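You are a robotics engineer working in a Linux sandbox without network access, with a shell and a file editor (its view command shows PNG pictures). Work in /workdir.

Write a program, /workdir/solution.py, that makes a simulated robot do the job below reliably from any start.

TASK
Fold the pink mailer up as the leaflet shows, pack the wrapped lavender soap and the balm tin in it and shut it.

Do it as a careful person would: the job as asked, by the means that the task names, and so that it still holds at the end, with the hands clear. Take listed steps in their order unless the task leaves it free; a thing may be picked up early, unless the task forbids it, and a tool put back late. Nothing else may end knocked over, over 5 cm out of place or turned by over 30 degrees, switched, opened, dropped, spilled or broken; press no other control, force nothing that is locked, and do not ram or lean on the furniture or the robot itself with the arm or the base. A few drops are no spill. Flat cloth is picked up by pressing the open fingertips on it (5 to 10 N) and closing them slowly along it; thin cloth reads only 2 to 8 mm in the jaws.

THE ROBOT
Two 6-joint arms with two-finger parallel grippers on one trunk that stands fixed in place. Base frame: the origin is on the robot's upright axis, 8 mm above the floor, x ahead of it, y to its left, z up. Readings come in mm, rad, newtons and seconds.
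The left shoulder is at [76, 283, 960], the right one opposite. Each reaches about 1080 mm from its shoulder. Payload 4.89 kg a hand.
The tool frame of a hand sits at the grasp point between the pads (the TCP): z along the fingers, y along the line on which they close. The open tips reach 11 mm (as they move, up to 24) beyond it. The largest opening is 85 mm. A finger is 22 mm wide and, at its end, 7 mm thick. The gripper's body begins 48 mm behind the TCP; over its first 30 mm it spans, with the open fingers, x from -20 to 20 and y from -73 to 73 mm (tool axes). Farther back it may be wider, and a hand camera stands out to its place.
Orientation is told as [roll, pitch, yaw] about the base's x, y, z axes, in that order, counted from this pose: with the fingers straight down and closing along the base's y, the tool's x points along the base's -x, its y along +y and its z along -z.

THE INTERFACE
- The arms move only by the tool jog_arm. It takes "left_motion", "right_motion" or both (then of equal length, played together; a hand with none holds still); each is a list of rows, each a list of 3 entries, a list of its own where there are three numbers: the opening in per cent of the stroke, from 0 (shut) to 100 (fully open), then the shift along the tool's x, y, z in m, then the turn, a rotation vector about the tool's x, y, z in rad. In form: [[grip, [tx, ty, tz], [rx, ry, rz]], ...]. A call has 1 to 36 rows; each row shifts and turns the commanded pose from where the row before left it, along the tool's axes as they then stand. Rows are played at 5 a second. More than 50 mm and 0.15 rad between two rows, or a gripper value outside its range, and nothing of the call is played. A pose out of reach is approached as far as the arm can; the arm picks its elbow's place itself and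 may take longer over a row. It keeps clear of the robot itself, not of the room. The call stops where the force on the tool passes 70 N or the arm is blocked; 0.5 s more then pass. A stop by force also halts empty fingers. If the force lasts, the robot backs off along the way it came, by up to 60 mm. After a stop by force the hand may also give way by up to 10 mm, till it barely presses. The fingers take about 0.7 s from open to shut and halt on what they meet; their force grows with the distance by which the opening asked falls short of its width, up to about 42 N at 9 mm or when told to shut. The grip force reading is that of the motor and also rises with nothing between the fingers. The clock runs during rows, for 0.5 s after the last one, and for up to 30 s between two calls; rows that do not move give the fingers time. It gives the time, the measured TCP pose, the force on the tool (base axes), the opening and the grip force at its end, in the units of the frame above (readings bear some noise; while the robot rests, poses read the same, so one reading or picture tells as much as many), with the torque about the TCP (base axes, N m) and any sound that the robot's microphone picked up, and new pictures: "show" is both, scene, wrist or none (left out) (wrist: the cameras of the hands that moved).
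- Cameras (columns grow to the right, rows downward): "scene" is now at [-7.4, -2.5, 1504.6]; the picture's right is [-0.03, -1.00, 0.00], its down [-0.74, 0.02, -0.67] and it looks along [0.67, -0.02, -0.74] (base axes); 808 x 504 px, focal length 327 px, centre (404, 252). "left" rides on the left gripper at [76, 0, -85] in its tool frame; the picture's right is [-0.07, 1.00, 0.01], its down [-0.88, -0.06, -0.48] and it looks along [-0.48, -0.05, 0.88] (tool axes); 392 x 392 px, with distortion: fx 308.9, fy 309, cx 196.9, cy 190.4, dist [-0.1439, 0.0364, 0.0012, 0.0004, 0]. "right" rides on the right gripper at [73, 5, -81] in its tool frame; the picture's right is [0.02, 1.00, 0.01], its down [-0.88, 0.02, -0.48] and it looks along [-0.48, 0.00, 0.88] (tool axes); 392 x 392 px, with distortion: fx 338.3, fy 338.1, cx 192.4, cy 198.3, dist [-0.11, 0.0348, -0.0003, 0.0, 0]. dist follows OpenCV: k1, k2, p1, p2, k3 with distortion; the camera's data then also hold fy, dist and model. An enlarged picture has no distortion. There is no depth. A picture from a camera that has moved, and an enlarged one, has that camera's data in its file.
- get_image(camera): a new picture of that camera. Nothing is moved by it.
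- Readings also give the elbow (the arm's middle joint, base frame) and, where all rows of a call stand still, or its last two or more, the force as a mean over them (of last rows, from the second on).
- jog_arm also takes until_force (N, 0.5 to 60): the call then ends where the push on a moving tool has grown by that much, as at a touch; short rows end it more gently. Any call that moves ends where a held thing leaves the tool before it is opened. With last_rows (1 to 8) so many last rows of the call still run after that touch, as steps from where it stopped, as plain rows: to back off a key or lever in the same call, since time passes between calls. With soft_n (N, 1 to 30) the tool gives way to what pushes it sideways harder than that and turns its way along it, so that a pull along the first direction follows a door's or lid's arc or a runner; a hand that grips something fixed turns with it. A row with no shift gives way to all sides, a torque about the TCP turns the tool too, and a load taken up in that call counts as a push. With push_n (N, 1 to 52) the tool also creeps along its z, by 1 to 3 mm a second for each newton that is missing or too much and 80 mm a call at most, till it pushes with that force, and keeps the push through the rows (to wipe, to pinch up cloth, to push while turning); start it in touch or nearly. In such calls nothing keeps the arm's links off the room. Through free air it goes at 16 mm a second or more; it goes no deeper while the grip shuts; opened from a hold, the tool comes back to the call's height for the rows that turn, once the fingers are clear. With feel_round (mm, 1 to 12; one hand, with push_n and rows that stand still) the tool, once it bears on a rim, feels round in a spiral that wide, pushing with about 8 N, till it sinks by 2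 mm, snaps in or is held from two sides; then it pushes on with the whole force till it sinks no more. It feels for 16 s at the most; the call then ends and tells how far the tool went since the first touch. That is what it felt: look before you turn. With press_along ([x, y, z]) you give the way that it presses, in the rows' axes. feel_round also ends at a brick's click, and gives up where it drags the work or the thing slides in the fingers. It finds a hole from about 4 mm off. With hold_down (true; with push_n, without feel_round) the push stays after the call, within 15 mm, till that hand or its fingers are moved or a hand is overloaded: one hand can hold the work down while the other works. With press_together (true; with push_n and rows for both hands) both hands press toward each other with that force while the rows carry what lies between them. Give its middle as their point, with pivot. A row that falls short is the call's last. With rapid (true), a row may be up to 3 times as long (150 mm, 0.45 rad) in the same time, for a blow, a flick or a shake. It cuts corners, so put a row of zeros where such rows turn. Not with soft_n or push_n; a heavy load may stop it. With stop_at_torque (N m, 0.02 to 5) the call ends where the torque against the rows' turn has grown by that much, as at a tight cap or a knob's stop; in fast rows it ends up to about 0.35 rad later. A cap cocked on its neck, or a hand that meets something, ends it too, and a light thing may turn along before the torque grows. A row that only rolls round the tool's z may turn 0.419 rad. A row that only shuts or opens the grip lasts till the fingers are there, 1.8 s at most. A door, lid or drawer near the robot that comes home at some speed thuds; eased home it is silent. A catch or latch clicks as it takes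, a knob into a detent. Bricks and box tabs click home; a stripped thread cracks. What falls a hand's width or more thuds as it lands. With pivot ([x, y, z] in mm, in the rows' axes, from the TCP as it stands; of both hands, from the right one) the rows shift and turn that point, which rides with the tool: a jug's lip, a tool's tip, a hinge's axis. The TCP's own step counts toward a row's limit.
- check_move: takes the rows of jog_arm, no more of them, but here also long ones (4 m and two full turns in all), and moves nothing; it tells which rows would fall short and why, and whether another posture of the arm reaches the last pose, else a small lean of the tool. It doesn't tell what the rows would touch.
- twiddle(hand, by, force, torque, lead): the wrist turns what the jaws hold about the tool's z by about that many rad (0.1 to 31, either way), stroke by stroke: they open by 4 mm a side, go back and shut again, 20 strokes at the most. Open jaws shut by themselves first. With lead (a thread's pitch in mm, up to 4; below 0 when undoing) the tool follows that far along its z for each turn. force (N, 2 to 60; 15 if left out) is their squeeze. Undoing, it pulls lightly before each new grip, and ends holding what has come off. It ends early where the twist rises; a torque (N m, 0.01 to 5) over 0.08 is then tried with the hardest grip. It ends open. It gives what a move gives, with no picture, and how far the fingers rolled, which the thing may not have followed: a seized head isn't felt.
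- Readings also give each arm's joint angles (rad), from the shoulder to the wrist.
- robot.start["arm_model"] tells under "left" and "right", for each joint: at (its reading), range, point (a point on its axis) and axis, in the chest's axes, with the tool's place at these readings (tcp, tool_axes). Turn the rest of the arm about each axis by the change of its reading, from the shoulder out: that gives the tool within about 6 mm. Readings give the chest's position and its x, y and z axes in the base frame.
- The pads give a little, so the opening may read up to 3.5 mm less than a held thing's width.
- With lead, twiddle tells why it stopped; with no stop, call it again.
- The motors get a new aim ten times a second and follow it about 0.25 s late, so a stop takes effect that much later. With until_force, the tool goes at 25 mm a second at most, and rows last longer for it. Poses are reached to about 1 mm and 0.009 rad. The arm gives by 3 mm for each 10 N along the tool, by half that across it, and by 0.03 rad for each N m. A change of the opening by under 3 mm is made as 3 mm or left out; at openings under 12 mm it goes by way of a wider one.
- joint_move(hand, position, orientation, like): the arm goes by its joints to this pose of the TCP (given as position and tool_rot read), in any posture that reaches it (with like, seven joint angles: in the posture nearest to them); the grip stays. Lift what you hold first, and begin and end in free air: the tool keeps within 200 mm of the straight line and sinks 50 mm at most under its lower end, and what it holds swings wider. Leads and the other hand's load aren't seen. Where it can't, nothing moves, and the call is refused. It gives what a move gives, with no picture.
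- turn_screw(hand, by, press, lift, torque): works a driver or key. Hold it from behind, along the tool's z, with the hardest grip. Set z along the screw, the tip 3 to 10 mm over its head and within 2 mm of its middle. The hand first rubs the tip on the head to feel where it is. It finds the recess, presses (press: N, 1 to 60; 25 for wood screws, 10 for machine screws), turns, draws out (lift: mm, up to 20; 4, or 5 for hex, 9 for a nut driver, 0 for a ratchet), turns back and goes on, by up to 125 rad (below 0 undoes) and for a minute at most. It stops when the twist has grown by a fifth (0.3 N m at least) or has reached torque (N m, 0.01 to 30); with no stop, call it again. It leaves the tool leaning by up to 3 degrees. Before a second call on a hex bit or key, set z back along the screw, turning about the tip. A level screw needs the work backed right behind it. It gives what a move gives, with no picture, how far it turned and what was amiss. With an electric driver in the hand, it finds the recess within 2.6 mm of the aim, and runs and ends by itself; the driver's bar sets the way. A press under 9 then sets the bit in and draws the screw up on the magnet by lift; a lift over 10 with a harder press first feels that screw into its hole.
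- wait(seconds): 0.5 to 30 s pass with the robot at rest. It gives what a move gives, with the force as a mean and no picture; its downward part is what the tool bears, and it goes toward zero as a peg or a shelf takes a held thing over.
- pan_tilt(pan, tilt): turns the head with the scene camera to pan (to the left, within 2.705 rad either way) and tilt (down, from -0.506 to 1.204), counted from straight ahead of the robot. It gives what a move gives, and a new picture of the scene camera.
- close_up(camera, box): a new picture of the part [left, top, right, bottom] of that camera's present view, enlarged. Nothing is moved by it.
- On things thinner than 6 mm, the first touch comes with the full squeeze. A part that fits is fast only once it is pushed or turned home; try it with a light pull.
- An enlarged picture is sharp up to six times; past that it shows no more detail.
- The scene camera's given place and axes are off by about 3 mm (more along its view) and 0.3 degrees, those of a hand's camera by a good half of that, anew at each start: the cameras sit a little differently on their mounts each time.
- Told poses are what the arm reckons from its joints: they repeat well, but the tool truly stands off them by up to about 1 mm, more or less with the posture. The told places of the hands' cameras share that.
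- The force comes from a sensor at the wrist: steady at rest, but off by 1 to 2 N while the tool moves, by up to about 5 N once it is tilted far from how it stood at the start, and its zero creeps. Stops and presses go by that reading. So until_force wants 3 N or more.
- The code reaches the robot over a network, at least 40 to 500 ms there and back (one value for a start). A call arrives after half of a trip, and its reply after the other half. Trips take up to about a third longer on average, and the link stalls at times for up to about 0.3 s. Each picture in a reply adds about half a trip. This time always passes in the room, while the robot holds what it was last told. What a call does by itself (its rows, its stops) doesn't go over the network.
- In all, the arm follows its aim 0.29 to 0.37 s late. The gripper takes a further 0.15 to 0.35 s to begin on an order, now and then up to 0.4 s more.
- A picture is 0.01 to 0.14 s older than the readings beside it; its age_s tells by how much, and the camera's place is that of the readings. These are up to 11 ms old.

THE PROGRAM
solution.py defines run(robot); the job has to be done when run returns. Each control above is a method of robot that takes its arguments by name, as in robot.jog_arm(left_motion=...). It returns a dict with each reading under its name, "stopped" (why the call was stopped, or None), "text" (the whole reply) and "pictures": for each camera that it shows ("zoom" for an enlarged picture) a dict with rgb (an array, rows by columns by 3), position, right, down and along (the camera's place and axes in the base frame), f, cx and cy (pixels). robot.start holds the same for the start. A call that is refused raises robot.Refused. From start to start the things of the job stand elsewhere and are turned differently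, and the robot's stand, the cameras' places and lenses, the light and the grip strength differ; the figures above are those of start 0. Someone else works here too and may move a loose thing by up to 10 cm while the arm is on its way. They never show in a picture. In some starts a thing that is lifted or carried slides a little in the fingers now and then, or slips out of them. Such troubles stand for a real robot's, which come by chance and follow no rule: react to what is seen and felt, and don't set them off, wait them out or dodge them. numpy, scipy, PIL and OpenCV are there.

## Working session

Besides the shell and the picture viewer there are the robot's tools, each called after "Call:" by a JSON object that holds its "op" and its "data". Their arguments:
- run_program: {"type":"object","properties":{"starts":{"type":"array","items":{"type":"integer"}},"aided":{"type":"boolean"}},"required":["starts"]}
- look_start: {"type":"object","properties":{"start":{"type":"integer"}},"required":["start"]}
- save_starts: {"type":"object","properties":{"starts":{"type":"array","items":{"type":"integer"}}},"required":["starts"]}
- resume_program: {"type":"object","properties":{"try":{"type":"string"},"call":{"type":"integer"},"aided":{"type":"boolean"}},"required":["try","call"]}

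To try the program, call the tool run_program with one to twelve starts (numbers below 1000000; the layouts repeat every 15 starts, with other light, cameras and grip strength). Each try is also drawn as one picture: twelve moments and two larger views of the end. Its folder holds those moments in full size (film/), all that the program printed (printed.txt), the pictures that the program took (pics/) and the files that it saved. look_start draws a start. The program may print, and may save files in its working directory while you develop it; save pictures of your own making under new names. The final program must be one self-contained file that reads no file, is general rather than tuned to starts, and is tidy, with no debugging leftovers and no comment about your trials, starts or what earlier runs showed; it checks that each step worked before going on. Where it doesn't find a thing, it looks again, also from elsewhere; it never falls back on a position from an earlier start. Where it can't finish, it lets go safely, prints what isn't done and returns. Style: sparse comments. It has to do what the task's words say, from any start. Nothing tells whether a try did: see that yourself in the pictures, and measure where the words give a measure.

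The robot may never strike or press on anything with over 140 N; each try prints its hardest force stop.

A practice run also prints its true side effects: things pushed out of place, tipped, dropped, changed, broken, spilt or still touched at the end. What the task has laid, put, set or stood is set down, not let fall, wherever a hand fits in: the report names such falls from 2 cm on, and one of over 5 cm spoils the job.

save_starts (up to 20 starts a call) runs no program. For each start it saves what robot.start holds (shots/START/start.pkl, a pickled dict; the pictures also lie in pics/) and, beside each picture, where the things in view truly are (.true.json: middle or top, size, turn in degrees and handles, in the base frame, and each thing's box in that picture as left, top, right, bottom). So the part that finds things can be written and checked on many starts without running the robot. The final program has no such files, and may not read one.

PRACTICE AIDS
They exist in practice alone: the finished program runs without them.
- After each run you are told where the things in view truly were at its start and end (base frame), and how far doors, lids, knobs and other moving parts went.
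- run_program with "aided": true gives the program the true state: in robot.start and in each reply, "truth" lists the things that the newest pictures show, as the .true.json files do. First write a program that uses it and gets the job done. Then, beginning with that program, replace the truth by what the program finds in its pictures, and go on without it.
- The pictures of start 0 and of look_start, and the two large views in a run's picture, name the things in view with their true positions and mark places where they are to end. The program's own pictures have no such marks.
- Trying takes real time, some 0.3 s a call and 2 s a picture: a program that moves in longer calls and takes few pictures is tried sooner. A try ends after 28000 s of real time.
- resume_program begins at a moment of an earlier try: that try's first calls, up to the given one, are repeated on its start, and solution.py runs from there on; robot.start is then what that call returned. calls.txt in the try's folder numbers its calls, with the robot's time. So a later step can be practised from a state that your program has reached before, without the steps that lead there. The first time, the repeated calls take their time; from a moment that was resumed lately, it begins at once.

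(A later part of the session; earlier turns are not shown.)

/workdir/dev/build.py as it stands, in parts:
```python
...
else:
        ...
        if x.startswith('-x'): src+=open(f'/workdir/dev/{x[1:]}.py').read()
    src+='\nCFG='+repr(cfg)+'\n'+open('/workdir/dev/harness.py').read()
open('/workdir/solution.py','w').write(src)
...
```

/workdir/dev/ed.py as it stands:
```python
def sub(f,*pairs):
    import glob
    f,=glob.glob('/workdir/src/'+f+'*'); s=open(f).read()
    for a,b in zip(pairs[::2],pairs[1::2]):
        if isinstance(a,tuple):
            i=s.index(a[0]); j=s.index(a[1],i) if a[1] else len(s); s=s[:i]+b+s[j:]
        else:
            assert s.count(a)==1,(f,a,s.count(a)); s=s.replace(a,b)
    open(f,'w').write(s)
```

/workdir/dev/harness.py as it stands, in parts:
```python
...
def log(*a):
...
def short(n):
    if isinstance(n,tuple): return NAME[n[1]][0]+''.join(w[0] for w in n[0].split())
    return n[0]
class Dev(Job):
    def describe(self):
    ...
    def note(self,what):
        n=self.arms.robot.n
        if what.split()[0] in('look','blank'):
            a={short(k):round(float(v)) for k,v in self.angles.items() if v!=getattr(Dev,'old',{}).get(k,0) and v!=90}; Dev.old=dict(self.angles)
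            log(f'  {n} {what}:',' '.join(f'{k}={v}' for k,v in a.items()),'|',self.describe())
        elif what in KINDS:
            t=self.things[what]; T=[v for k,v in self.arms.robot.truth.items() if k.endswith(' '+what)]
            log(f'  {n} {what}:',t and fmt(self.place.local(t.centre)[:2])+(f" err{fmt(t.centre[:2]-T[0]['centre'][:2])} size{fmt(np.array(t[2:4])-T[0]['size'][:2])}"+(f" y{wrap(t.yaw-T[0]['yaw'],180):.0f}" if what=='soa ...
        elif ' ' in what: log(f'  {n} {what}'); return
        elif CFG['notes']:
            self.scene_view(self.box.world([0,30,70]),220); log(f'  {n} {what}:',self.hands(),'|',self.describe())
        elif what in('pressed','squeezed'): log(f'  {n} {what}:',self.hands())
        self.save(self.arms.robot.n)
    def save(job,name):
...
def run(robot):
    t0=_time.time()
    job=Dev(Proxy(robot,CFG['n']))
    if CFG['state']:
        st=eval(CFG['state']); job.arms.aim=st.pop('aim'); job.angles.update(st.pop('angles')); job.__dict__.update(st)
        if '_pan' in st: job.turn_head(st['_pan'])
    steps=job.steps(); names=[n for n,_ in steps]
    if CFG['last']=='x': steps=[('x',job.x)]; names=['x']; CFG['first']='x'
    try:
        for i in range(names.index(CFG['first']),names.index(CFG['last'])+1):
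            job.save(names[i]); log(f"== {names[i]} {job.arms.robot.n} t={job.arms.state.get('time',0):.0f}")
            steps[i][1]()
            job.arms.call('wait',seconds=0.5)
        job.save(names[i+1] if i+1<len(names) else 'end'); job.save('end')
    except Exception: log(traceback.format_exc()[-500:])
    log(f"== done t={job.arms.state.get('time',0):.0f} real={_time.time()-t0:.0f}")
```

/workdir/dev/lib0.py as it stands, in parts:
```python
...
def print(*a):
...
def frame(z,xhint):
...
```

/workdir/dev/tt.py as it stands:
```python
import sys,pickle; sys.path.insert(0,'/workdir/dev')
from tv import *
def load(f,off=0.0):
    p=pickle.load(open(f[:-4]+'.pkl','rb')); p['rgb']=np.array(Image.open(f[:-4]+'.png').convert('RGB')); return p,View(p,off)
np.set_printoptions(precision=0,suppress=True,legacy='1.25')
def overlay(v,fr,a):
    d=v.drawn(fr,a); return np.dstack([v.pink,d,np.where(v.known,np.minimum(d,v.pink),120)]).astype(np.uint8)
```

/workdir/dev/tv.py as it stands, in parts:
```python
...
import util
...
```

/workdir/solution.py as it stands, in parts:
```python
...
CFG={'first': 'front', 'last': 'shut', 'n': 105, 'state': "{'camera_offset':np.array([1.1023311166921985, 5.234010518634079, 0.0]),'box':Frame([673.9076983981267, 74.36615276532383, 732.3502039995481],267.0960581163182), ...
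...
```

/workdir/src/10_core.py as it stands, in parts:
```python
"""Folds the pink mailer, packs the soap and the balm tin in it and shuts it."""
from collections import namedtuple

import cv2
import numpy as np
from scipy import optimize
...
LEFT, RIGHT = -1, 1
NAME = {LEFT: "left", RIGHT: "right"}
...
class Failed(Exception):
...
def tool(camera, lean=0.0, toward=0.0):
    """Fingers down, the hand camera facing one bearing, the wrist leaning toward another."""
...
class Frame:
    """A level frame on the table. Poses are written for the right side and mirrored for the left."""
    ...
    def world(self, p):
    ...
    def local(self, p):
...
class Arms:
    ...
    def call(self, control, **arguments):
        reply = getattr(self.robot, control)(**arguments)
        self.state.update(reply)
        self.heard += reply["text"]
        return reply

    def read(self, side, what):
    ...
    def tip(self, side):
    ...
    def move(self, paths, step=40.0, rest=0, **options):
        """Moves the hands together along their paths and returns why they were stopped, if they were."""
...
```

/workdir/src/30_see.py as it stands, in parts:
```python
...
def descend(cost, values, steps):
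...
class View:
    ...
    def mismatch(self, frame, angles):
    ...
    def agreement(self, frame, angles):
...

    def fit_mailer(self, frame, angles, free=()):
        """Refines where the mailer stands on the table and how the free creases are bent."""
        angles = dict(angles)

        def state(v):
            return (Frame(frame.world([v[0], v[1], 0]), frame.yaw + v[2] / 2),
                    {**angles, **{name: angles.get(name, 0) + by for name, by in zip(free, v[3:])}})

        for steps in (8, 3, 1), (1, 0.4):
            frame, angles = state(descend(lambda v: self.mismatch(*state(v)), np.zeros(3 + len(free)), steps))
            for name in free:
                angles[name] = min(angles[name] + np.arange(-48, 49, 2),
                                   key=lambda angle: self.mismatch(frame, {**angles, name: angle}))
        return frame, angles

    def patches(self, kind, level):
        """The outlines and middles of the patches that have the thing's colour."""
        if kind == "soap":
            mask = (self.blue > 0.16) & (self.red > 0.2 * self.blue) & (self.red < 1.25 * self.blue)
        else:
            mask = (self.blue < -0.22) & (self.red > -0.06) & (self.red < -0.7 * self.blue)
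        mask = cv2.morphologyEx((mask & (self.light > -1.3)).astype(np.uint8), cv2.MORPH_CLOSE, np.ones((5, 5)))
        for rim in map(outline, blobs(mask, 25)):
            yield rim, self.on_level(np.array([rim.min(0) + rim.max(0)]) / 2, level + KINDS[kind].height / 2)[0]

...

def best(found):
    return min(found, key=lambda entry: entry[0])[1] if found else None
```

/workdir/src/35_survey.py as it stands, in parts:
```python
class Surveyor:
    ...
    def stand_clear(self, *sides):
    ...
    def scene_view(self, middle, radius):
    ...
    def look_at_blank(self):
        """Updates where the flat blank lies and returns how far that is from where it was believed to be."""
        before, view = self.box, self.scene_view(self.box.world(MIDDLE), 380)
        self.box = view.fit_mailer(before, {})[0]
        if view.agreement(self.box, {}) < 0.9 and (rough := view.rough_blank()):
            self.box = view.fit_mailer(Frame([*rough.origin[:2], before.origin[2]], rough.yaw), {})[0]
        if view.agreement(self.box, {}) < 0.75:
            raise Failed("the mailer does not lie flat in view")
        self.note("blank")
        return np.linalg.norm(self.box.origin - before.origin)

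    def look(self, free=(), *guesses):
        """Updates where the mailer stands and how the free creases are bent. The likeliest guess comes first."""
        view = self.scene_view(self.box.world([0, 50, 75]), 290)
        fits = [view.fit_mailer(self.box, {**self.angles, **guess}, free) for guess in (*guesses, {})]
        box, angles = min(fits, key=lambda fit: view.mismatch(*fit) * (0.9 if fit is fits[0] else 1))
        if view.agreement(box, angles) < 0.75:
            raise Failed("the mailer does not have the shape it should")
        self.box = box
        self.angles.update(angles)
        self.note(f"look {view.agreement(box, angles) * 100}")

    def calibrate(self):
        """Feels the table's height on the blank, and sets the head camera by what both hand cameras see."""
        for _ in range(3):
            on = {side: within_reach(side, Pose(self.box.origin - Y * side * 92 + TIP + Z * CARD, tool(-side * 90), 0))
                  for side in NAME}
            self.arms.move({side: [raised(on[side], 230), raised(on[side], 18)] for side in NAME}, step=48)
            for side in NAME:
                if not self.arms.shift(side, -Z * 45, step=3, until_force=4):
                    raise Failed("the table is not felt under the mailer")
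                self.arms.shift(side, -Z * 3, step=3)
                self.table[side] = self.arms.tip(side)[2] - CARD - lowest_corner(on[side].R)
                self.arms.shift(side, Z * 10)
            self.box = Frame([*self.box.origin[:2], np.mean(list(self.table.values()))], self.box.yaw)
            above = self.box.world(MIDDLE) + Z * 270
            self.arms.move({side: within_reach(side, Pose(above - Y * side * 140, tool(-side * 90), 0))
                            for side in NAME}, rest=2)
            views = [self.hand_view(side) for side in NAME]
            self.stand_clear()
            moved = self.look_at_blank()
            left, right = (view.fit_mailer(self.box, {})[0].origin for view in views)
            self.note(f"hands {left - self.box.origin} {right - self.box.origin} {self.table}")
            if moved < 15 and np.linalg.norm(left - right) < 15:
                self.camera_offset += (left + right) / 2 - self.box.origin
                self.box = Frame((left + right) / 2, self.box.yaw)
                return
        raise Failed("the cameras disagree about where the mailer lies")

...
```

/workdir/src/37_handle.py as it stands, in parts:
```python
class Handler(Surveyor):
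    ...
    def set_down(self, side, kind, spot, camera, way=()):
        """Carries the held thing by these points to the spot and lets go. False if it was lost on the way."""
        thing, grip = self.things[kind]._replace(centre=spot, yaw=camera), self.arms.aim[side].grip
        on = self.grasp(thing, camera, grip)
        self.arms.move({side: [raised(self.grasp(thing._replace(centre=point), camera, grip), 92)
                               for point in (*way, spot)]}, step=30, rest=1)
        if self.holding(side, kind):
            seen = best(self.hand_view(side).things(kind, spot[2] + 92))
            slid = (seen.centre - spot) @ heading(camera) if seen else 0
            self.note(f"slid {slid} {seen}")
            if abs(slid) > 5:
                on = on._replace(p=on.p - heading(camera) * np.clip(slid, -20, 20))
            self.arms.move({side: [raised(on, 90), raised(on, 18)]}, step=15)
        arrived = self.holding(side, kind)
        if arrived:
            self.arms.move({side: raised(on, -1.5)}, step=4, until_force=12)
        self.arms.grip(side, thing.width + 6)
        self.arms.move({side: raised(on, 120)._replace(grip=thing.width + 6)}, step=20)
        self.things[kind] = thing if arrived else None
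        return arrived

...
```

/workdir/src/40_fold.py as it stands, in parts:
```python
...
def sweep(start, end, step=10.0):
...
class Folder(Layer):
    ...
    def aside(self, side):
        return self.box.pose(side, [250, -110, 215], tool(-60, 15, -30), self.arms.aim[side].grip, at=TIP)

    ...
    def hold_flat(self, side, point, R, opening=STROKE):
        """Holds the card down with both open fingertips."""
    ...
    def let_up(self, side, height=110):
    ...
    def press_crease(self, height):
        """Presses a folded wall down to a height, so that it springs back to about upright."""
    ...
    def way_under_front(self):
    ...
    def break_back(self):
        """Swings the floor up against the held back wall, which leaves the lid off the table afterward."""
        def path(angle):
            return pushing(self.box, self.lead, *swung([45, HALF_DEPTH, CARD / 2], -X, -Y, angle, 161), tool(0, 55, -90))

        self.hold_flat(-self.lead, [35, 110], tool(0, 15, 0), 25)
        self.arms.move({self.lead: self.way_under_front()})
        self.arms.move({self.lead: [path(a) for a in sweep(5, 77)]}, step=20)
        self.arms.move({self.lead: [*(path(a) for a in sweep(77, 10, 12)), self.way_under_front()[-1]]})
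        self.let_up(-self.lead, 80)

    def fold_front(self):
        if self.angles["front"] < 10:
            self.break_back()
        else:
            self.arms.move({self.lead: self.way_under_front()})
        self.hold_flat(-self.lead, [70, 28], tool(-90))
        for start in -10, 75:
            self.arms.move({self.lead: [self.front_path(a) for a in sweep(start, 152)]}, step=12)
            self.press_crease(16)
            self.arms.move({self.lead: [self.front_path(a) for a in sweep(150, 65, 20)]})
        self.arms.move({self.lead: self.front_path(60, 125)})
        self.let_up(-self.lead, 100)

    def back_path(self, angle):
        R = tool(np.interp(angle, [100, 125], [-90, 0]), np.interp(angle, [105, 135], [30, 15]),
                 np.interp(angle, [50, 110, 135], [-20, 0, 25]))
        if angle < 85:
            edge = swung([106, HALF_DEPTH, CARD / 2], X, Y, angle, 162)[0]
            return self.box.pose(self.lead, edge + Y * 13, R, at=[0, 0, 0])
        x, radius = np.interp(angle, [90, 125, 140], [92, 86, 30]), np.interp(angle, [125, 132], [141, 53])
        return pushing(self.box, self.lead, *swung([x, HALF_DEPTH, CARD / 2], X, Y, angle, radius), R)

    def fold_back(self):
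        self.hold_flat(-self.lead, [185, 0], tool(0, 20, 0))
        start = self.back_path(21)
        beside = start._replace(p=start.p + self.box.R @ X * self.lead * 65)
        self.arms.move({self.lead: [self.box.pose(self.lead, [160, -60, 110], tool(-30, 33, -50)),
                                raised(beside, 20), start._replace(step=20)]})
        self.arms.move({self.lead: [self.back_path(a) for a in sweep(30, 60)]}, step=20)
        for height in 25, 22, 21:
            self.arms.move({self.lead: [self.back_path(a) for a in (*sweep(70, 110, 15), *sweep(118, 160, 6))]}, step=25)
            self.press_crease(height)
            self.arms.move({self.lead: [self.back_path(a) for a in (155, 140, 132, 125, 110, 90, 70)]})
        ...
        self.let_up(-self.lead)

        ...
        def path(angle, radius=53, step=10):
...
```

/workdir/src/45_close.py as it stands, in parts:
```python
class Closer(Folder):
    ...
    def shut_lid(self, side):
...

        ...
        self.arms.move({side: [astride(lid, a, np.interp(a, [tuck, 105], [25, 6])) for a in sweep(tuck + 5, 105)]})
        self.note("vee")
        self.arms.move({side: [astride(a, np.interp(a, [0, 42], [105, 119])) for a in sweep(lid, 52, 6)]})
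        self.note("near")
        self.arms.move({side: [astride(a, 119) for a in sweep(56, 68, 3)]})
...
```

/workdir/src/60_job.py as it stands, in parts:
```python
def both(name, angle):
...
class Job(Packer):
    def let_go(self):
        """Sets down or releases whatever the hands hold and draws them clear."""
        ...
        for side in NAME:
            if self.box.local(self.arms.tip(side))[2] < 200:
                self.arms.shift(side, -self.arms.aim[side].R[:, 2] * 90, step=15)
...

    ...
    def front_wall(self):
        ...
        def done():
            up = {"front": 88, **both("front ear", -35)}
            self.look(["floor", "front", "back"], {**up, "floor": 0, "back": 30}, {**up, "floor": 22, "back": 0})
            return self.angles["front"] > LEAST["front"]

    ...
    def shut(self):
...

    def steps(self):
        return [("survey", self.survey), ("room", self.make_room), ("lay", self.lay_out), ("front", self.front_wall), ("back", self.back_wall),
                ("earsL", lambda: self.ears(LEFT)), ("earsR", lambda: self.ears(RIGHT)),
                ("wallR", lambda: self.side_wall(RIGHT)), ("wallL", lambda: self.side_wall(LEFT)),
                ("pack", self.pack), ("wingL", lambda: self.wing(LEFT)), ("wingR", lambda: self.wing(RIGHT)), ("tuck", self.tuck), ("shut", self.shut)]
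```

```bash
cd /workdir && dev/l | cut -c1-200
```

```text
/workdir/runs/044_start0
== front 106 t=224
  120 pressed: l(-45,-8,17)F(-1,-3,42)g0.0 r(69,30,3)F(1,-1,26)g85.0
  125 pressed: l(-45,-8,17)F(-1,-3,38)g0.0 r(69,30,3)F(1,-1,26)g85.0
  130 look 96.7: f=32 b=0 | m(-1,2,14)y-0 fw=95 lfe=-44 rfe=-44
  136 pressed: l(-45,-8,18)F(-2,-7,59)g0.0 r(70,29,3)F(2,-4,25)g85.0
  141 pressed: l(-46,-7,19)F(-2,-6,60)g0.0 r(69,29,3)F(2,-3,25)g85.0
  146 look 96.5: f=34 | m(0,3,15)y-0 
  152 pressed: l(-46,-8,18)F(-5,-8,60)g0.0 r(69,29,3)F(1,-3,25)g85.0
  157 pressed: l(-45,-8,19)F(-1,-4,54)g0.0 r(70,29,3)F(1,-3,26)g85.0
  162 look 96.8: f=103 b=0 lfe=-35 rfe=-35 | m(0,2,16)y-0 fw=97
== back 163 t=356
  169 pressed: l(-32,16,26)F(-5,2,53)g0.0 r(185,1,6)F(1,-4,28)g85.0
  174 pressed: l(-31,12,20)F(-4,-4,52)g0.0 r(185,1,6)F(1,-4,27)g85.0
  178 pressed: l(-31,10,20)F(-3,-5,39)g0.0 r(185,1,6)F(1,-3,28)g85.0
  183 look 97.6: f=80 b=92 lfe=-45 lbe=-33 rfe=-47 rbe=-33 | B~92 m(0,-1,0)y-0 lbe=-33
== earsL 184 t=419
  204 look 97.9: f=90 b=78 lfe=86 lbe=83 | B~79 m(0,1,0)y-0 lbe=82 lfe=86 rbe=-32
== earsR 205 t=469
  225 look 97.8: b=79 rfe=90 rbe=84 | B~80 m(1,1,0)y-1 rbe=83 rfe=86
== wallR 226 t=519
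  238 squeezed: l(-38,-56,39)F(0,-1,12)g2.9 r(90,-11,34)F(-4,-2,-6)g9.4
  #240 heard: click, click
  240 squeezed: l(-38,-56,38)F(2,2,9)g2.9 r(90,-10,31)F(2,-10,33)g9.7
  250 look 97.5: f=89 b=88 ro=89 | B~88 m(0,0,0)y-1 rwt=86
== wallL 251 t=575
  262 squeezed: l(-91,-11,37)F(2,-1,-3)g9.7 r(38,-55,36)F(-1,-1,8)g2.9
  #263 heard: click, click
  263 squeezed: l(-90,-10,33)F(-1,-6,22)g9.7 r(38,-55,36)F(-3,1,7)g2.9
  273 look 97.4: f=90 b=88 | B~89 m(0,0,0)y-0 lwt=86
== pack 274 t=625
  277 tin: (279,251) err(2,0) size(0,0)
  279 tin: (279,250) err(2,0) size(-1,-1)
  284 slid 2.9 Thing(centre=array([687. ,  55.5, 827.4]), yaw=4.4, length=50.6, width=50.6)
  292 look 93.2:  | m(0,0,0)y-0   tin(18,17,12)69
  302 soap: (-329,222) err(1,-2) size(-3,-1) y-1
  304 soap: (-329,221) err(0,-1) size(-3,-1) y-1
  309 slid 3.1 Thing(centre=array([676.6,  89.5, 827.4]), yaw=177.5, length=73.3, width=46.9)
  317 look 88.5:  | m(0,0,0)y-0  soap(-17,4,14)90  tin(43,18,12)70
== wingL 318 t=708
  330 look 88.4: l=-2 lw=86 | B~88 m(1,0,0)y0 llw=85 soap(-17,4,14)-90  tin(43,17,12)70
== wingR 331 t=741
  342 look 87.5:  | m(0,0,0)y-1 rlw=87 soap(-18,4,14)-90  tin(43,17,12)69
== tuck 343 t=771
  355 look 84.7: t=51 | m(0,0,0)y0 tf=43 soap(-17,4,14)-90  tin(42,17,12)70
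== shut 356 t=798
  370 look 93.2: l=180 t=92 | m(1,0,0)y-0 llw=89 soap(-17,4,14)-89  tin(43,18,12)70
== done t=834 real=899
```

```bash
cd /workdir && cp -r src bak/src_044; python3 - <<'E'
import sys; sys.path.insert(0,'/workdir/dev')
from tt import *
S={l.split(' ',1)[0]:l.strip().split(' ',2)[2] for l in open('runs/044_start0/states.txt')}
o=[];r=[]
for n in (130,355,370):
    st=eval(S[str(n)]); p,v=load(f'runs/044_start0/s{n}_scene.png',st['camera_offset']); a=st['angles']
    if n==130: a.update(front=95,floor=15); a.update({('front ear',s):-44 for s in NAME})
    if n==370: a['lid']=90
    o.append(overlay(v,st['box'],a)[:,80:-80]); r.append(p['rgb'][:,80:-80])
Image.fromarray(np.vstack([np.hstack(r),np.hstack(o)])).resize((1360,705)).save('/tmp/s.png')
E
```

```text
(no output)
```

View /tmp/s.png

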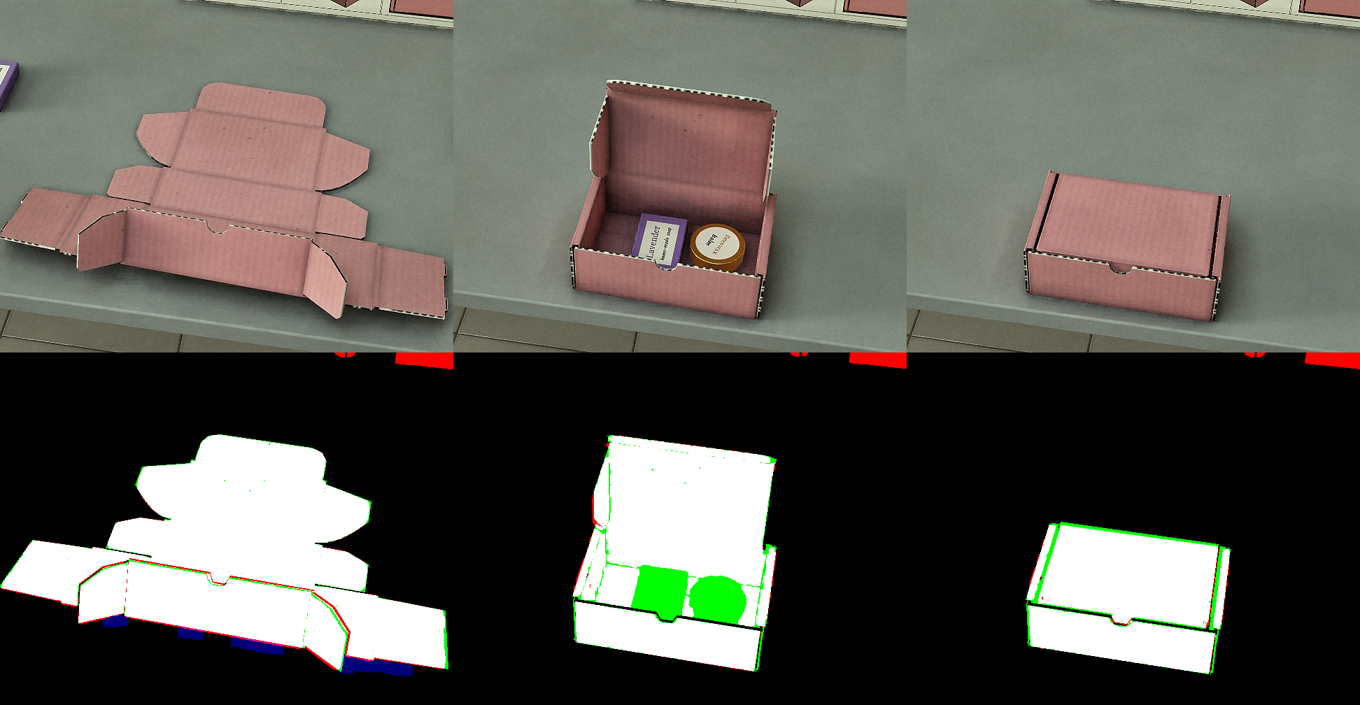

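```bash
cd /workdir && python3 - <<'E'
import sys; sys.path.insert(0,'/workdir/dev')
from ed import sub
sub('30',('    def fit_mailer','    def patches'),'','def best(found):','''def fit_mailer(views, frame, angles, free=(), span=30):
    """Refines where the mailer stands and how the free creases are bent. Gives the mismatch, frame and angles."""
    def state(v):
        return (Frame(frame.world([v[0], v[1], 0]), frame.yaw + v[2] / 2),
                {**angles, **{name: angles[name] + by for name, by in zip(free, np.clip(v[3:], -span, span))}})

    def cost(v):
        return sum(view.mismatch(*state(v)) / view.pink.size for view in views)

    values = descend(cost, np.zeros(3 + len(free)), (8, 3, 1))
    for only in np.eye(len(values), dtype=bool)[3:]:
        values = min((np.where(only, by, values) for by in range(-span, span + 1, 2)), key=cost)
    values = descend(cost, values, (3, 1, 0.4))
    return cost(values), *state(values)


def best(found):''')
sub('35','view.fit_mailer(before, {})[0]','fit_mailer([view], before, {})[1]',
'view.fit_mailer(Frame([*rough.origin[:2], before.origin[2]], rough.yaw), {})[0]','fit_mailer([view], Frame([*rough.origin[:2], before.origin[2]], rough.yaw), {})[1]',
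'view.fit_mailer(self.box, {})[0].origin','fit_mailer([view], self.box, {})[1].origin',
('        view = self.scene_view(self.box.world([0, 50, 75]), 290)','    def calibrate'),'''        views = [self.scene_view(self.box.world([0, 50, 75]), 290), *map(self.hand_view, NAME)]
        fits = [fit_mailer(views, self.box, {**self.angles, **guess}, free, 12 if i else 30)
                for i, guess in enumerate((*guesses, {}))]
        _, box, angles = min(fits, key=lambda fit: fit[0] * (0.95 if fit is fits[0] else 1))
        if views[0].agreement(box, angles) < 0.65:
            raise Failed("the mailer does not have the shape it should")
        self.box, self.angles = box, angles
        self.note(f"look {[int(view.agreement(box, angles) * 100) for view in views]}{[int(fit[0] / fits[0][0] * 100) for fit in fits[1:]]}")

''')
sub('40','[250, -110, 215], tool(-60, 15, -30)','[250, -125, 205], tool(-32, 12, -32)','edge + Y * 13, R, at=[0, 0, 0])','edge + Y * 13, R, at=[0, 0, np.interp(angle, [25, 45], [-6, 0])])',
'start = self.back_path(21)','start = self.back_path(15)','for a in sweep(30, 60)]','for a in sweep(20, 60, 7)]','self.press_crease(16)','self.press_crease(18)',
'        self.let_up(-self.lead, 80)\n','        self.note("vee")\n        self.let_up(-self.lead, 80)\n','            self.arms.move({self.lead: self.way_under_front()})\n        self.hold_flat(-self.lead, [70, 28], tool(-90))\n','            self.arms.move({self.lead: self.way_under_front()})\n        self.hold_flat(-self.lead, [70, 28], tool(-90))\n        self.note("flat")\n',
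'for a in sweep(5, 77)]}, step=20)\n','for a in sweep(5, 77)]}, step=20)\n        self.note("vee")\n')
sub('60','both("front ear", -35)','both("front ear", -40)','self.look(["floor", "front", "back"], {**up, "floor": 0, "back": 30}, {**up, "floor": 22, "back": 0})','''self.look(["floor", "back", *up], {**up, "floor": 0, "back": 30}, {**up, "floor": 18, "back": 0})''',
('    def steps',None),'''    def steps(self):
        return [("finding the mailer", self.survey),
                ("making room", self.make_room),
                ("laying the mailer out", self.lay_out),
                ("front wall", self.front_wall),
                ("back wall", self.back_wall),
                *((f"{NAME[side]} ears", partial(self.ears, side)) for side in (LEFT, RIGHT)),
                *((f"{NAME[side]} side wall", partial(self.side_wall, side)) for side in (RIGHT, LEFT)),
                ("packing", self.pack),
                *((f"{NAME[side]} wing", partial(self.wing, side)) for side in (LEFT, RIGHT)),
                ("tuck flap", self.tuck),
                ("shutting the lid", self.shut)]


def run(robot):
    job = Job(robot)
    steps = job.steps()
    try:
        while steps:
            steps[0][1]()
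            steps.pop(0)
        job.stand_clear()
        print("The mailer is folded, packed and shut.")
    except Failed as trouble:
        with suppress(Failed):
            job.let_go()
        print(f"Stopped, as {trouble}. Not done: {', '.join(name for name, _ in steps) or 'parking the hands'}.")
''','            if self.box.local(self.arms.tip(side))[2] < 200:','            if self.box and self.box.local(self.arms.tip(side))[2] < 200:')
sub('10','from collections import namedtuple\n','from collections import namedtuple\nfrom contextlib import suppress\nfrom functools import partial\n',
'''        reply = getattr(self.robot, control)(**arguments)
''','''        try:
            reply = getattr(self.robot, control)(**arguments)
        except self.robot.Refused as refusal:
            raise Failed(f"the robot refused: {refusal}") from None
''')
s=open('dev/harness.py').read()
s=s.replace("names=[n for n,_ in steps]","names='survey room lay front back earsL earsR wallR wallL pack wingL wingR tuck shut'.split()")
s=s.replace("    return n[0]\n","    return 'FL' if n=='floor' else n[0]\n").replace("elif CFG['notes']:","elif CFG['notes'] or what in (CFG['names'] or ()):")
s=s.replace("""log(f"== {names[i]} {job.arms.robot.n} t={job.arms.state.get('time',0):.0f}")""","""log(f"={names[i]} {job.arms.robot.n}")""")
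open('dev/harness.py','w').write(s)
sub('37','self.note(f"slid {slid} {seen}")','self.note(f"slid {slid}")')
E
echo "vee flat" > dev/names; python3 dev/build.py dev survey shut -q
```

```text
(no output)
```

Call:
{"op": "run_program", "data": {"starts": [9,10,12,14], "aided": true}}

```text
start 9: the program ran to its end; ended at 812 s after 363 calls; force stops 0; side effects: none; picture: runs/045_start9/film.png
truly, at the start (base frame, mm): pink mailer middle [770.0, 288.0, 741.0], turned -145.0 degrees; wrapped lavender soap middle [748.0, 490.0, 750.0], turned 106.0 degrees; pink mailer inside top [772.0, 285.0, 743.0], turned -145.0 degrees; balm tin middle [711.0, -285.0, 749.0], turned -4.0 degrees; pink mailer front wall middle [719.0, 360.0, 741.0], turned to 0.0 degrees (shut 90.0, open 0.0); pink mailer right front ear middle [626.0, 292.0, 741.0], turned to -0.0 degrees (shut 90.0, open 0.0); pink mailer left front ear middle [813.0, 425.0, 741.0], turned to -0.0 degrees (shut 90.0, open 0.0); pink mailer right outer wall middle [668.0, 216.0, 741.0], turned to -0.0 degrees (shut 90.0, open 0.0); pink mailer left outer wall middle [872.0, 361.0, 741.0], turned to -0.0 degrees (shut 90.0, open 0.0); pink mailer right wall top middle [639.0, 196.0, 741.0], turned to 0.0 degrees (shut 90.0, open 0.0); pink mailer left wall top middle [900.0, 381.0, 741.0], turned to 0.0 degrees (shut 90.0, open 0.0); pink mailer right inner wall middle [611.0, 176.0, 741.0], turned to 0.0 degrees (shut 90.0, open 0.0); pink mailer left inner wall middle [928.0, 401.0, 741.0], turned to 0.0 degrees (shut 90.0, open 0.0); pink mailer back wall middle [821.0, 216.0, 741.0], turned to -0.0 degrees (shut 90.0, open 0.0); shoe spray can middle [872.0, -247.0,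 817.0], turned -104.0 degrees; pink mailer right back ear middle [726.0, 151.0, 741.0], turned to 0.0 degrees (shut 90.0, open 0.0)
truly, at the end (base frame, mm): pink mailer middle [672.0, 239.0, 741.0], turned -89.0 degrees; wrapped lavender soap middle [675.0, 255.0, 753.0], turned -179.0 degrees; pink mailer inside top [676.0, 239.0, 743.0], turned -89.0 degrees; pink mailer right wall top middle [674.0, 149.0, 805.0], turned to 87.4 degrees (shut 90.0, open 0.0); pink mailer left wall top middle [670.0, 329.0, 805.0], turned to 87.7 degrees (shut 90.0, open 0.0); pink mailer right front ear middle [642.0, 149.0, 772.0], turned to 89.5 degrees (shut 90.0, open 0.0); pink mailer left front ear middle [639.0, 329.0, 772.0], turned to 89.5 degrees (shut 90.0, open 0.0); pink mailer right outer wall middle [674.0, 146.0, 773.0], turned to 89.6 degrees (shut 90.0, open 0.0); pink mailer right lid wing middle [675.0, 157.0, 781.0], turned to 89.0 degrees (shut 90.0, open 0.0); pink mailer left outer wall middle [670.0, 333.0, 773.0], turned to 89.6 degrees (shut 90.0, open 0.0); pink mailer left inner wall middle [670.0, 326.0, 774.0], turned to 91.6 degrees (shut 90.0, open 0.0); pink mailer left back ear middle [702.0, 330.0, 772.0], turned to 89.5 degrees (shut 90.0, open 0.0); pink mailer tuck flap middle [619.0, 238.0, 775.0], turned to 88.8 degrees (shut 90.0, open 0.0); pink mailer front wall middle [615.0, 238.0, 773.0], turned to 89.8 degrees (shut 90.0, open 0.0); pink mailer lid middle [673.0, 239.0, 804.0], turned to 90.7 degrees (shut 90.0, open 0.0); pink mailer back wall middle [728.0, 240.0, 773.0], turned to 89.9 degrees (shut 90.0, open 0.0)
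truly, parts that move: pink mailer front wall turns from 90 (shut) to 0 (open) degrees: 0 at the start, 0 to 162.6 on the way, 89.8 at the end; pink mailer right front ear turns from 90 (shut) to 0 (open) degrees: -0 at the start, -78.9 to 161 on the way, 89.5 at the end; pink mailer left front ear turns from 90 (shut) to 0 (open) degrees: -0 at the start, -78.9 to 154.2 on the way, 89.5 at the end; pink mailer right outer wall turns from 90 (shut) to 0 (open) degrees: -0 at the start, -0.1 to 90.4 on the way, 89.6 at the end; pink mailer left outer wall turns from 90 (shut) to 0 (open) degrees: -0 at the start, -0 to 90.3 on the way, 89.6 at the end; pink mailer right wall top turns from 90 (shut) to 0 (open) degrees: 0 at the start, -0.3 to 93.7 on the way, 87.4 at the end; pink mailer left wall top turns from 90 (shut) to 0 (open) degrees: 0 at the start, 0 to 89.8 on the way, 87.7 at the end; pink mailer right inner wall turns from 90 (shut) to 0 (open) degrees: 0 at the start, 0 to 110.3 on the way, 92 at the end

start 10: the program ran to its end; ended at 836 s after 331 calls; force stops 0; side effects: none; picture: runs/045_start10/film.png
truly, at the start (base frame, mm): pink mailer middle [874.0, -4.0, 736.0], turned 91.0 degrees; wrapped lavender soap middle [951.0, 375.0, 746.0], turned -110.0 degrees; pink mailer inside top [870.0, -4.0, 738.0], turned 91.0 degrees; balm tin middle [801.0, -282.0, 744.0], turned -33.0 degrees; pink mailer left lid wing middle [702.0, -113.0, 736.0], turned to 0.0 degrees (shut 90.0, open 0.0); pink mailer tuck flap middle [617.0, -10.0, 736.0], turned to -0.0 degrees (shut 90.0, open 0.0); pink mailer lid middle [699.0, -8.0, 736.0], turned to -0.0 degrees (shut 90.0, open 0.0); pink mailer left back ear middle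 [790.0, -121.0, 736.0], turned to 0.0 degrees (shut 90.0, open 0.0); pink mailer back wall middle [785.0, -6.0, 736.0], turned to -0.0 degrees (shut 90.0, open 0.0); pink mailer right lid wing middle [696.0, 97.0, 736.0], turned to 0.0 degrees (shut 90.0, open 0.0)
truly, at the end (base frame, mm): pink mailer middle [782.0, -5.0, 736.0], turned -98.0 degrees; wrapped lavender soap middle [790.0, 12.0, 749.0], turned 173.0 degrees; pink mailer right wall top middle [770.0, -95.0, 800.0], turned to 84.8 degrees (shut 90.0, open 0.0); pink mailer left wall top middle [794.0, 84.0, 800.0], turned to 86.0 degrees (shut 90.0, open 0.0); pink mailer right lid wing middle [770.0, -87.0, 779.0], turned to 88.9 degrees (shut 90.0, open 0.0); pink mailer right outer wall middle [770.0, -98.0, 768.0], turned to 89.6 degrees (shut 90.0, open 0.0); pink mailer left outer wall middle [795.0, 87.0, 768.0], turned to 89.6 degrees (shut 90.0, open 0.0); pink mailer lid middle [783.0, -5.0, 802.0], turned to 86.4 degrees (shut 90.0, open 0.0); pink mailer tuck flap middle [729.0, 2.0, 776.0], turned to 93.1 degrees (shut 90.0, open 0.0); pink mailer front wall middle [726.0, 2.0, 768.0], turned to 89.2 degrees (shut 90.0, open 0.0); pink mailer back wall middle [838.0, -13.0, 768.0], turned to 91.2 degrees (shut 90.0, open 0.0)
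truly, parts that move: pink mailer left lid wing turns from 90 (shut) to 0 (open) degrees: 0 at the start, 0 to 156.8 on the way, 88.9 at the end; pink mailer tuck flap turns from 90 (shut) to 0 (open) degrees: -0 at the start, -0 to 117 on the way, 93.1 at the end; pink mailer lid turns from 90 (shut) to 0 (open) degrees: -0 at the start, -11.4 to 86.4 on the way, 86.4 at the end; pink mailer left back ear turns from 90 (shut) to 0 (open) degrees: 0 at the start, -57.9 to 154 on the way, 89.5 at the end; pink mailer back wall turns from 90 (shut) to 0 (open) degrees: -0 at the start, -0.1 to 158.1 on the way, 91.2 at the end; pink mailer right lid wing turns from 90 (shut) to 0 (open) degrees: 0 at the start, -1.5 to 156.8 on the way, 88.9 at the end; pink mailer right outer wall turns from 90 (shut) to 0 (open) degrees: -0 at the start, -1 to 90.4 on the way, 89.6 at the end; pink mailer left outer wall turns from 90 (shut) to 0 (open) degrees: -0 at the start, -0.1 to 90.4 on the way, 89.6 at the end

start 12: the program ran to its end; ended at 931 s after 364 calls; force stops 0; side effects: gift box lid is still touched; gift box flap is still touched; picture: runs/045_start12/film.png
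truly, at the start (base frame, mm): pink mailer middle [781.0, -121.0, 740.0], turned -112.0 degrees; wrapped lavender soap middle [1040.0, 276.0, 749.0], turned -90.0 degrees; pink mailer inside top [785.0, -123.0, 742.0], turned -112.0 degrees; balm tin middle [904.0, -405.0, 748.0], turned 15.0 degrees; pink mailer right front ear middle [658.0, -196.0, 740.0], turned to -0.0 degrees (shut 90.0, open 0.0); pink mailer right inner wall middle [710.0, -302.0, 740.0], turned to 0.0 degrees (shut 90.0, open 0.0); pink mailer right wall top middle [722.0, -270.0, 740.0], turned to 0.0 degrees (shut 90.0, open 0.0); pink mailer right outer wall middle [735.0, -238.0, 740.0], turned to -0.0 degrees (shut 90.0, open 0.0); pink mailer front wall middle [700.0, -89.0, 740.0], turned to 0.0 degrees (shut 90.0, open 0.0)
truly, at the end (base frame, mm): pink mailer middle [600.0, -373.0, 784.0], turned -129.0 degrees; wrapped lavender soap middle [624.0, -361.0, 797.0], turned -43.0 degrees; pink mailer inside top [602.0, -375.0, 787.0], turned -129.0 degrees; balm tin middle [563.0, -374.0, 789.0], turned -35.0 degrees; pink mailer tuck flap middle [610.0, -361.0, 969.0], turned to 85.9 degrees (shut 90.0, open 0.0); pink mailer lid middle [633.0, -386.0, 916.0], turned to -8.7 degrees (shut 90.0, open 0.0); pink mailer right lid wing middle [563.0, -435.0, 921.0], turned to 88.0 degrees (shut 90.0, open 0.0); pink mailer left lid wing middle [673.0, -302.0, 906.0], turned to 67.6 degrees (shut 90.0, open 0.0); pink mailer back wall middle [638.0, -399.0, 831.0], turned to 87.4 degrees (shut 90.0, open 0.0); pink mailer right wall top middle [533.0, -428.0, 852.0], turned to 87.5 degrees (shut 90.0, open 0.0); pink mailer right back ear middle [563.0, -455.0, 831.0], turned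 to 89.5 degrees (shut 90.0, open 0.0); pink mailer right inner wall middle [540.0, -432.0, 823.0], turned to 91.8 degrees (shut 90.0, open 0.0); pink mailer right outer wall middle [536.0, -438.0, 823.0], turned to 89.6 degrees (shut 90.0, open 0.0); pink mailer left back ear middle [678.0, -312.0, 815.0], turned to 82.6 degrees (shut 90.0, open 0.0); pink mailer left inner wall middle [663.0, -270.0, 827.0], turned to 45.2 degrees (shut 90.0, open 0.0); pink mailer front wall middle [552.0, -333.0, 798.0], turned to 91.1 degrees (shut 90.0, open 0.0)
truly, parts that move: pink mailer right front ear turns from 90 (shut) to 0 (open) degrees: -0 at the start, -78.9 to 155.5 on the way, 89.5 at the end; pink mailer right inner wall turns from 90 (shut) to 0 (open) degrees: 0 at the start, 0 to 109.9 on the way, 91.8 at the end; pink mailer right wall top turns from 90 (shut) to 0 (open) degrees: 0 at the start, 0 to 95.5 on the way, 87.5 at the end; pink mailer right outer wall turns from 90 (shut) to 0 (open) degrees: -0 at the start, -0 to 90.4 on the way, 89.6 at the end; pink mailer front wall turns from 90 (shut) to 0 (open) degrees: 0 at the start, 0 to 162.6 on the way, 91.1 at the end; pink mailer left outer wall turns from 90 (shut) to 0 (open) degrees: -0 at the start, -0 to 90.4 on the way, 32.9 at the end; pink mailer right back ear turns from 90 (shut) to 0 (open) degrees: 0 at the start, -75.8 to 157.3 on the way, 89.5 at the end; pink mailer left front ear turns from 90 (shut) to 0 (open) degrees: -0 at the start, -78.9 to 159.7 on the way, 88.8 at the end

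start 14: the program ran to its end; ended at 1060 s after 450 calls; force stops 0; side effects: none; picture: runs/045_start14/film.png
truly, at the start (base frame, mm): pink mailer middle [755.0, 26.0, 734.0], turned -126.0 degrees; wrapped lavender soap middle [664.0, 301.0, 743.0], turned 139.0 degrees; pink mailer inside top [758.0, 24.0, 736.0], turned -126.0 degrees; balm tin middle [976.0, -238.0, 741.0], turned 168.0 degrees; shampoo bottle middle [642.0, 490.0, 815.0], turned 126.0 degrees; hair tonic bottle middle [759.0, 487.0, 808.0], turned -94.0 degrees; pink mailer right inner wall middle [642.0, -132.0, 734.0], turned to 0.0 degrees (shut 90.0, open 0.0); pink mailer right lid wing middle [836.0, -161.0, 734.0], turned to 0.0 degrees (shut 90.0, open 0.0); pink mailer right back ear middle [758.0, -118.0, 734.0], turned to 0.0 degrees (shut 90.0, open 0.0); pink mailer left front ear middle [751.0, 170.0, 734.0], turned to -0.0 degrees (shut 90.0, open 0.0); pink mailer right wall top middle [662.0, -104.0, 734.0], turned to 0.0 degrees (shut 90.0, open 0.0); pink mailer right outer wall middle [682.0, -76.0, 734.0], turned to -0.0 degrees (shut 90.0, open 0.0); pink mailer front wall middle [683.0, 77.0, 734.0], turned to 0.0 degrees (shut 90.0, open 0.0); pink mailer left inner wall middle [868.0, 184.0, 734.0], turned to 0.0 degrees (shut 90.0, open 0.0); pink mailer left wall top middle [848.0, 156.0, 734.0], turned to 0.0 degrees (shut 90.0, open 0.0); pink mailer left outer wall middle [827.0, 128.0, 734.0], turned to -0.0 degrees (shut 90.0, open 0.0)
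truly, at the end (base frame, mm): pink mailer middle [704.0, 6.0, 734.0], turned -92.0 degrees; wrapped lavender soap middle [717.0, 22.0, 746.0], turned 178.0 degrees; pink mailer right wall top middle [700.0, -84.0, 798.0], turned to 85.8 degrees (shut 90.0, open 0.0); pink mailer left wall top middle [707.0, 96.0, 797.0], turned to 88.5 degrees (shut 90.0, open 0.0); pink mailer left front ear middle [676.0, 98.0, 765.0], turned to 89.5 degrees (shut 90.0, open 0.0); pink mailer right outer wall middle [700.0, -87.0, 766.0], turned to 89.6 degrees (shut 90.0, open 0.0); pink mailer left outer wall middle [707.0, 100.0, 766.0], turned to 89.6 degrees (shut 90.0, open 0.0); pink mailer right lid wing middle [701.0, -76.0, 773.0], turned to 89.0 degrees (shut 90.0, open 0.0); pink mailer left lid wing middle [707.0, 89.0, 773.0], turned to 89.0 degrees (shut 90.0, open 0.0); pink mailer right inner wall middle [700.0, -80.0, 767.0], turned to 93.5 degrees (shut 90.0, open 0.0); shampoo bottle middle [642.0, 490.0, 815.0], turned 126.0 degrees; pink mailer left inner wall middle [707.0, 93.0, 767.0], turned to 90.9 degrees (shut 90.0, open 0.0); pink mailer left back ear middle [738.0, 95.0, 764.0], turned to 89.5 degrees (shut 90.0, open 0.0); pink mailer tuck flap middle [650.0, 8.0, 768.0], turned to 89.9 degrees (shut 90.0, open 0.0); pink mailer front wall middle [647.0, 9.0, 766.0], turned to 89.3 degrees (shut 90.0, open 0.0); pink mailer lid middle [704.0, 6.0, 797.0], turned to 89.7 degrees (shut 90.0, open 0.0)
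truly, parts that move: pink mailer right inner wall turns from 90 (shut) to 0 (open) degrees: 0 at the start, 0 to 110.3 on the way, 93.5 at the end; pink mailer right lid wing turns from 90 (shut) to 0 (open) degrees: 0 at the start, -1.5 to 156.3 on the way, 89 at the end; pink mailer right back ear turns from 90 (shut) to 0 (open) degrees: 0 at the start, -33.3 to 164.1 on the way, 89.5 at the end; pink mailer left front ear turns from 90 (shut) to 0 (open) degrees: -0 at the start, -76.8 to 171.9 on the way, 89.5 at the end; pink mailer right wall top turns from 90 (shut) to 0 (open) degrees: 0 at the start, -0.3 to 88.2 on the way, 85.8 at the end; pink mailer right outer wall turns from 90 (shut) to 0 (open) degrees: -0 at the start, -0.1 to 90.4 on the way, 89.6 at the end; pink mailer front wall turns from 90 (shut) to 0 (open) degrees: 0 at the start, 0 to 160.9 on the way, 89.3 at the end; pink mailer left inner wall turns from 90 (shut) to 0 (open) degrees: 0 at the start, 0 to 110 on the way, 90.9 at the end
```

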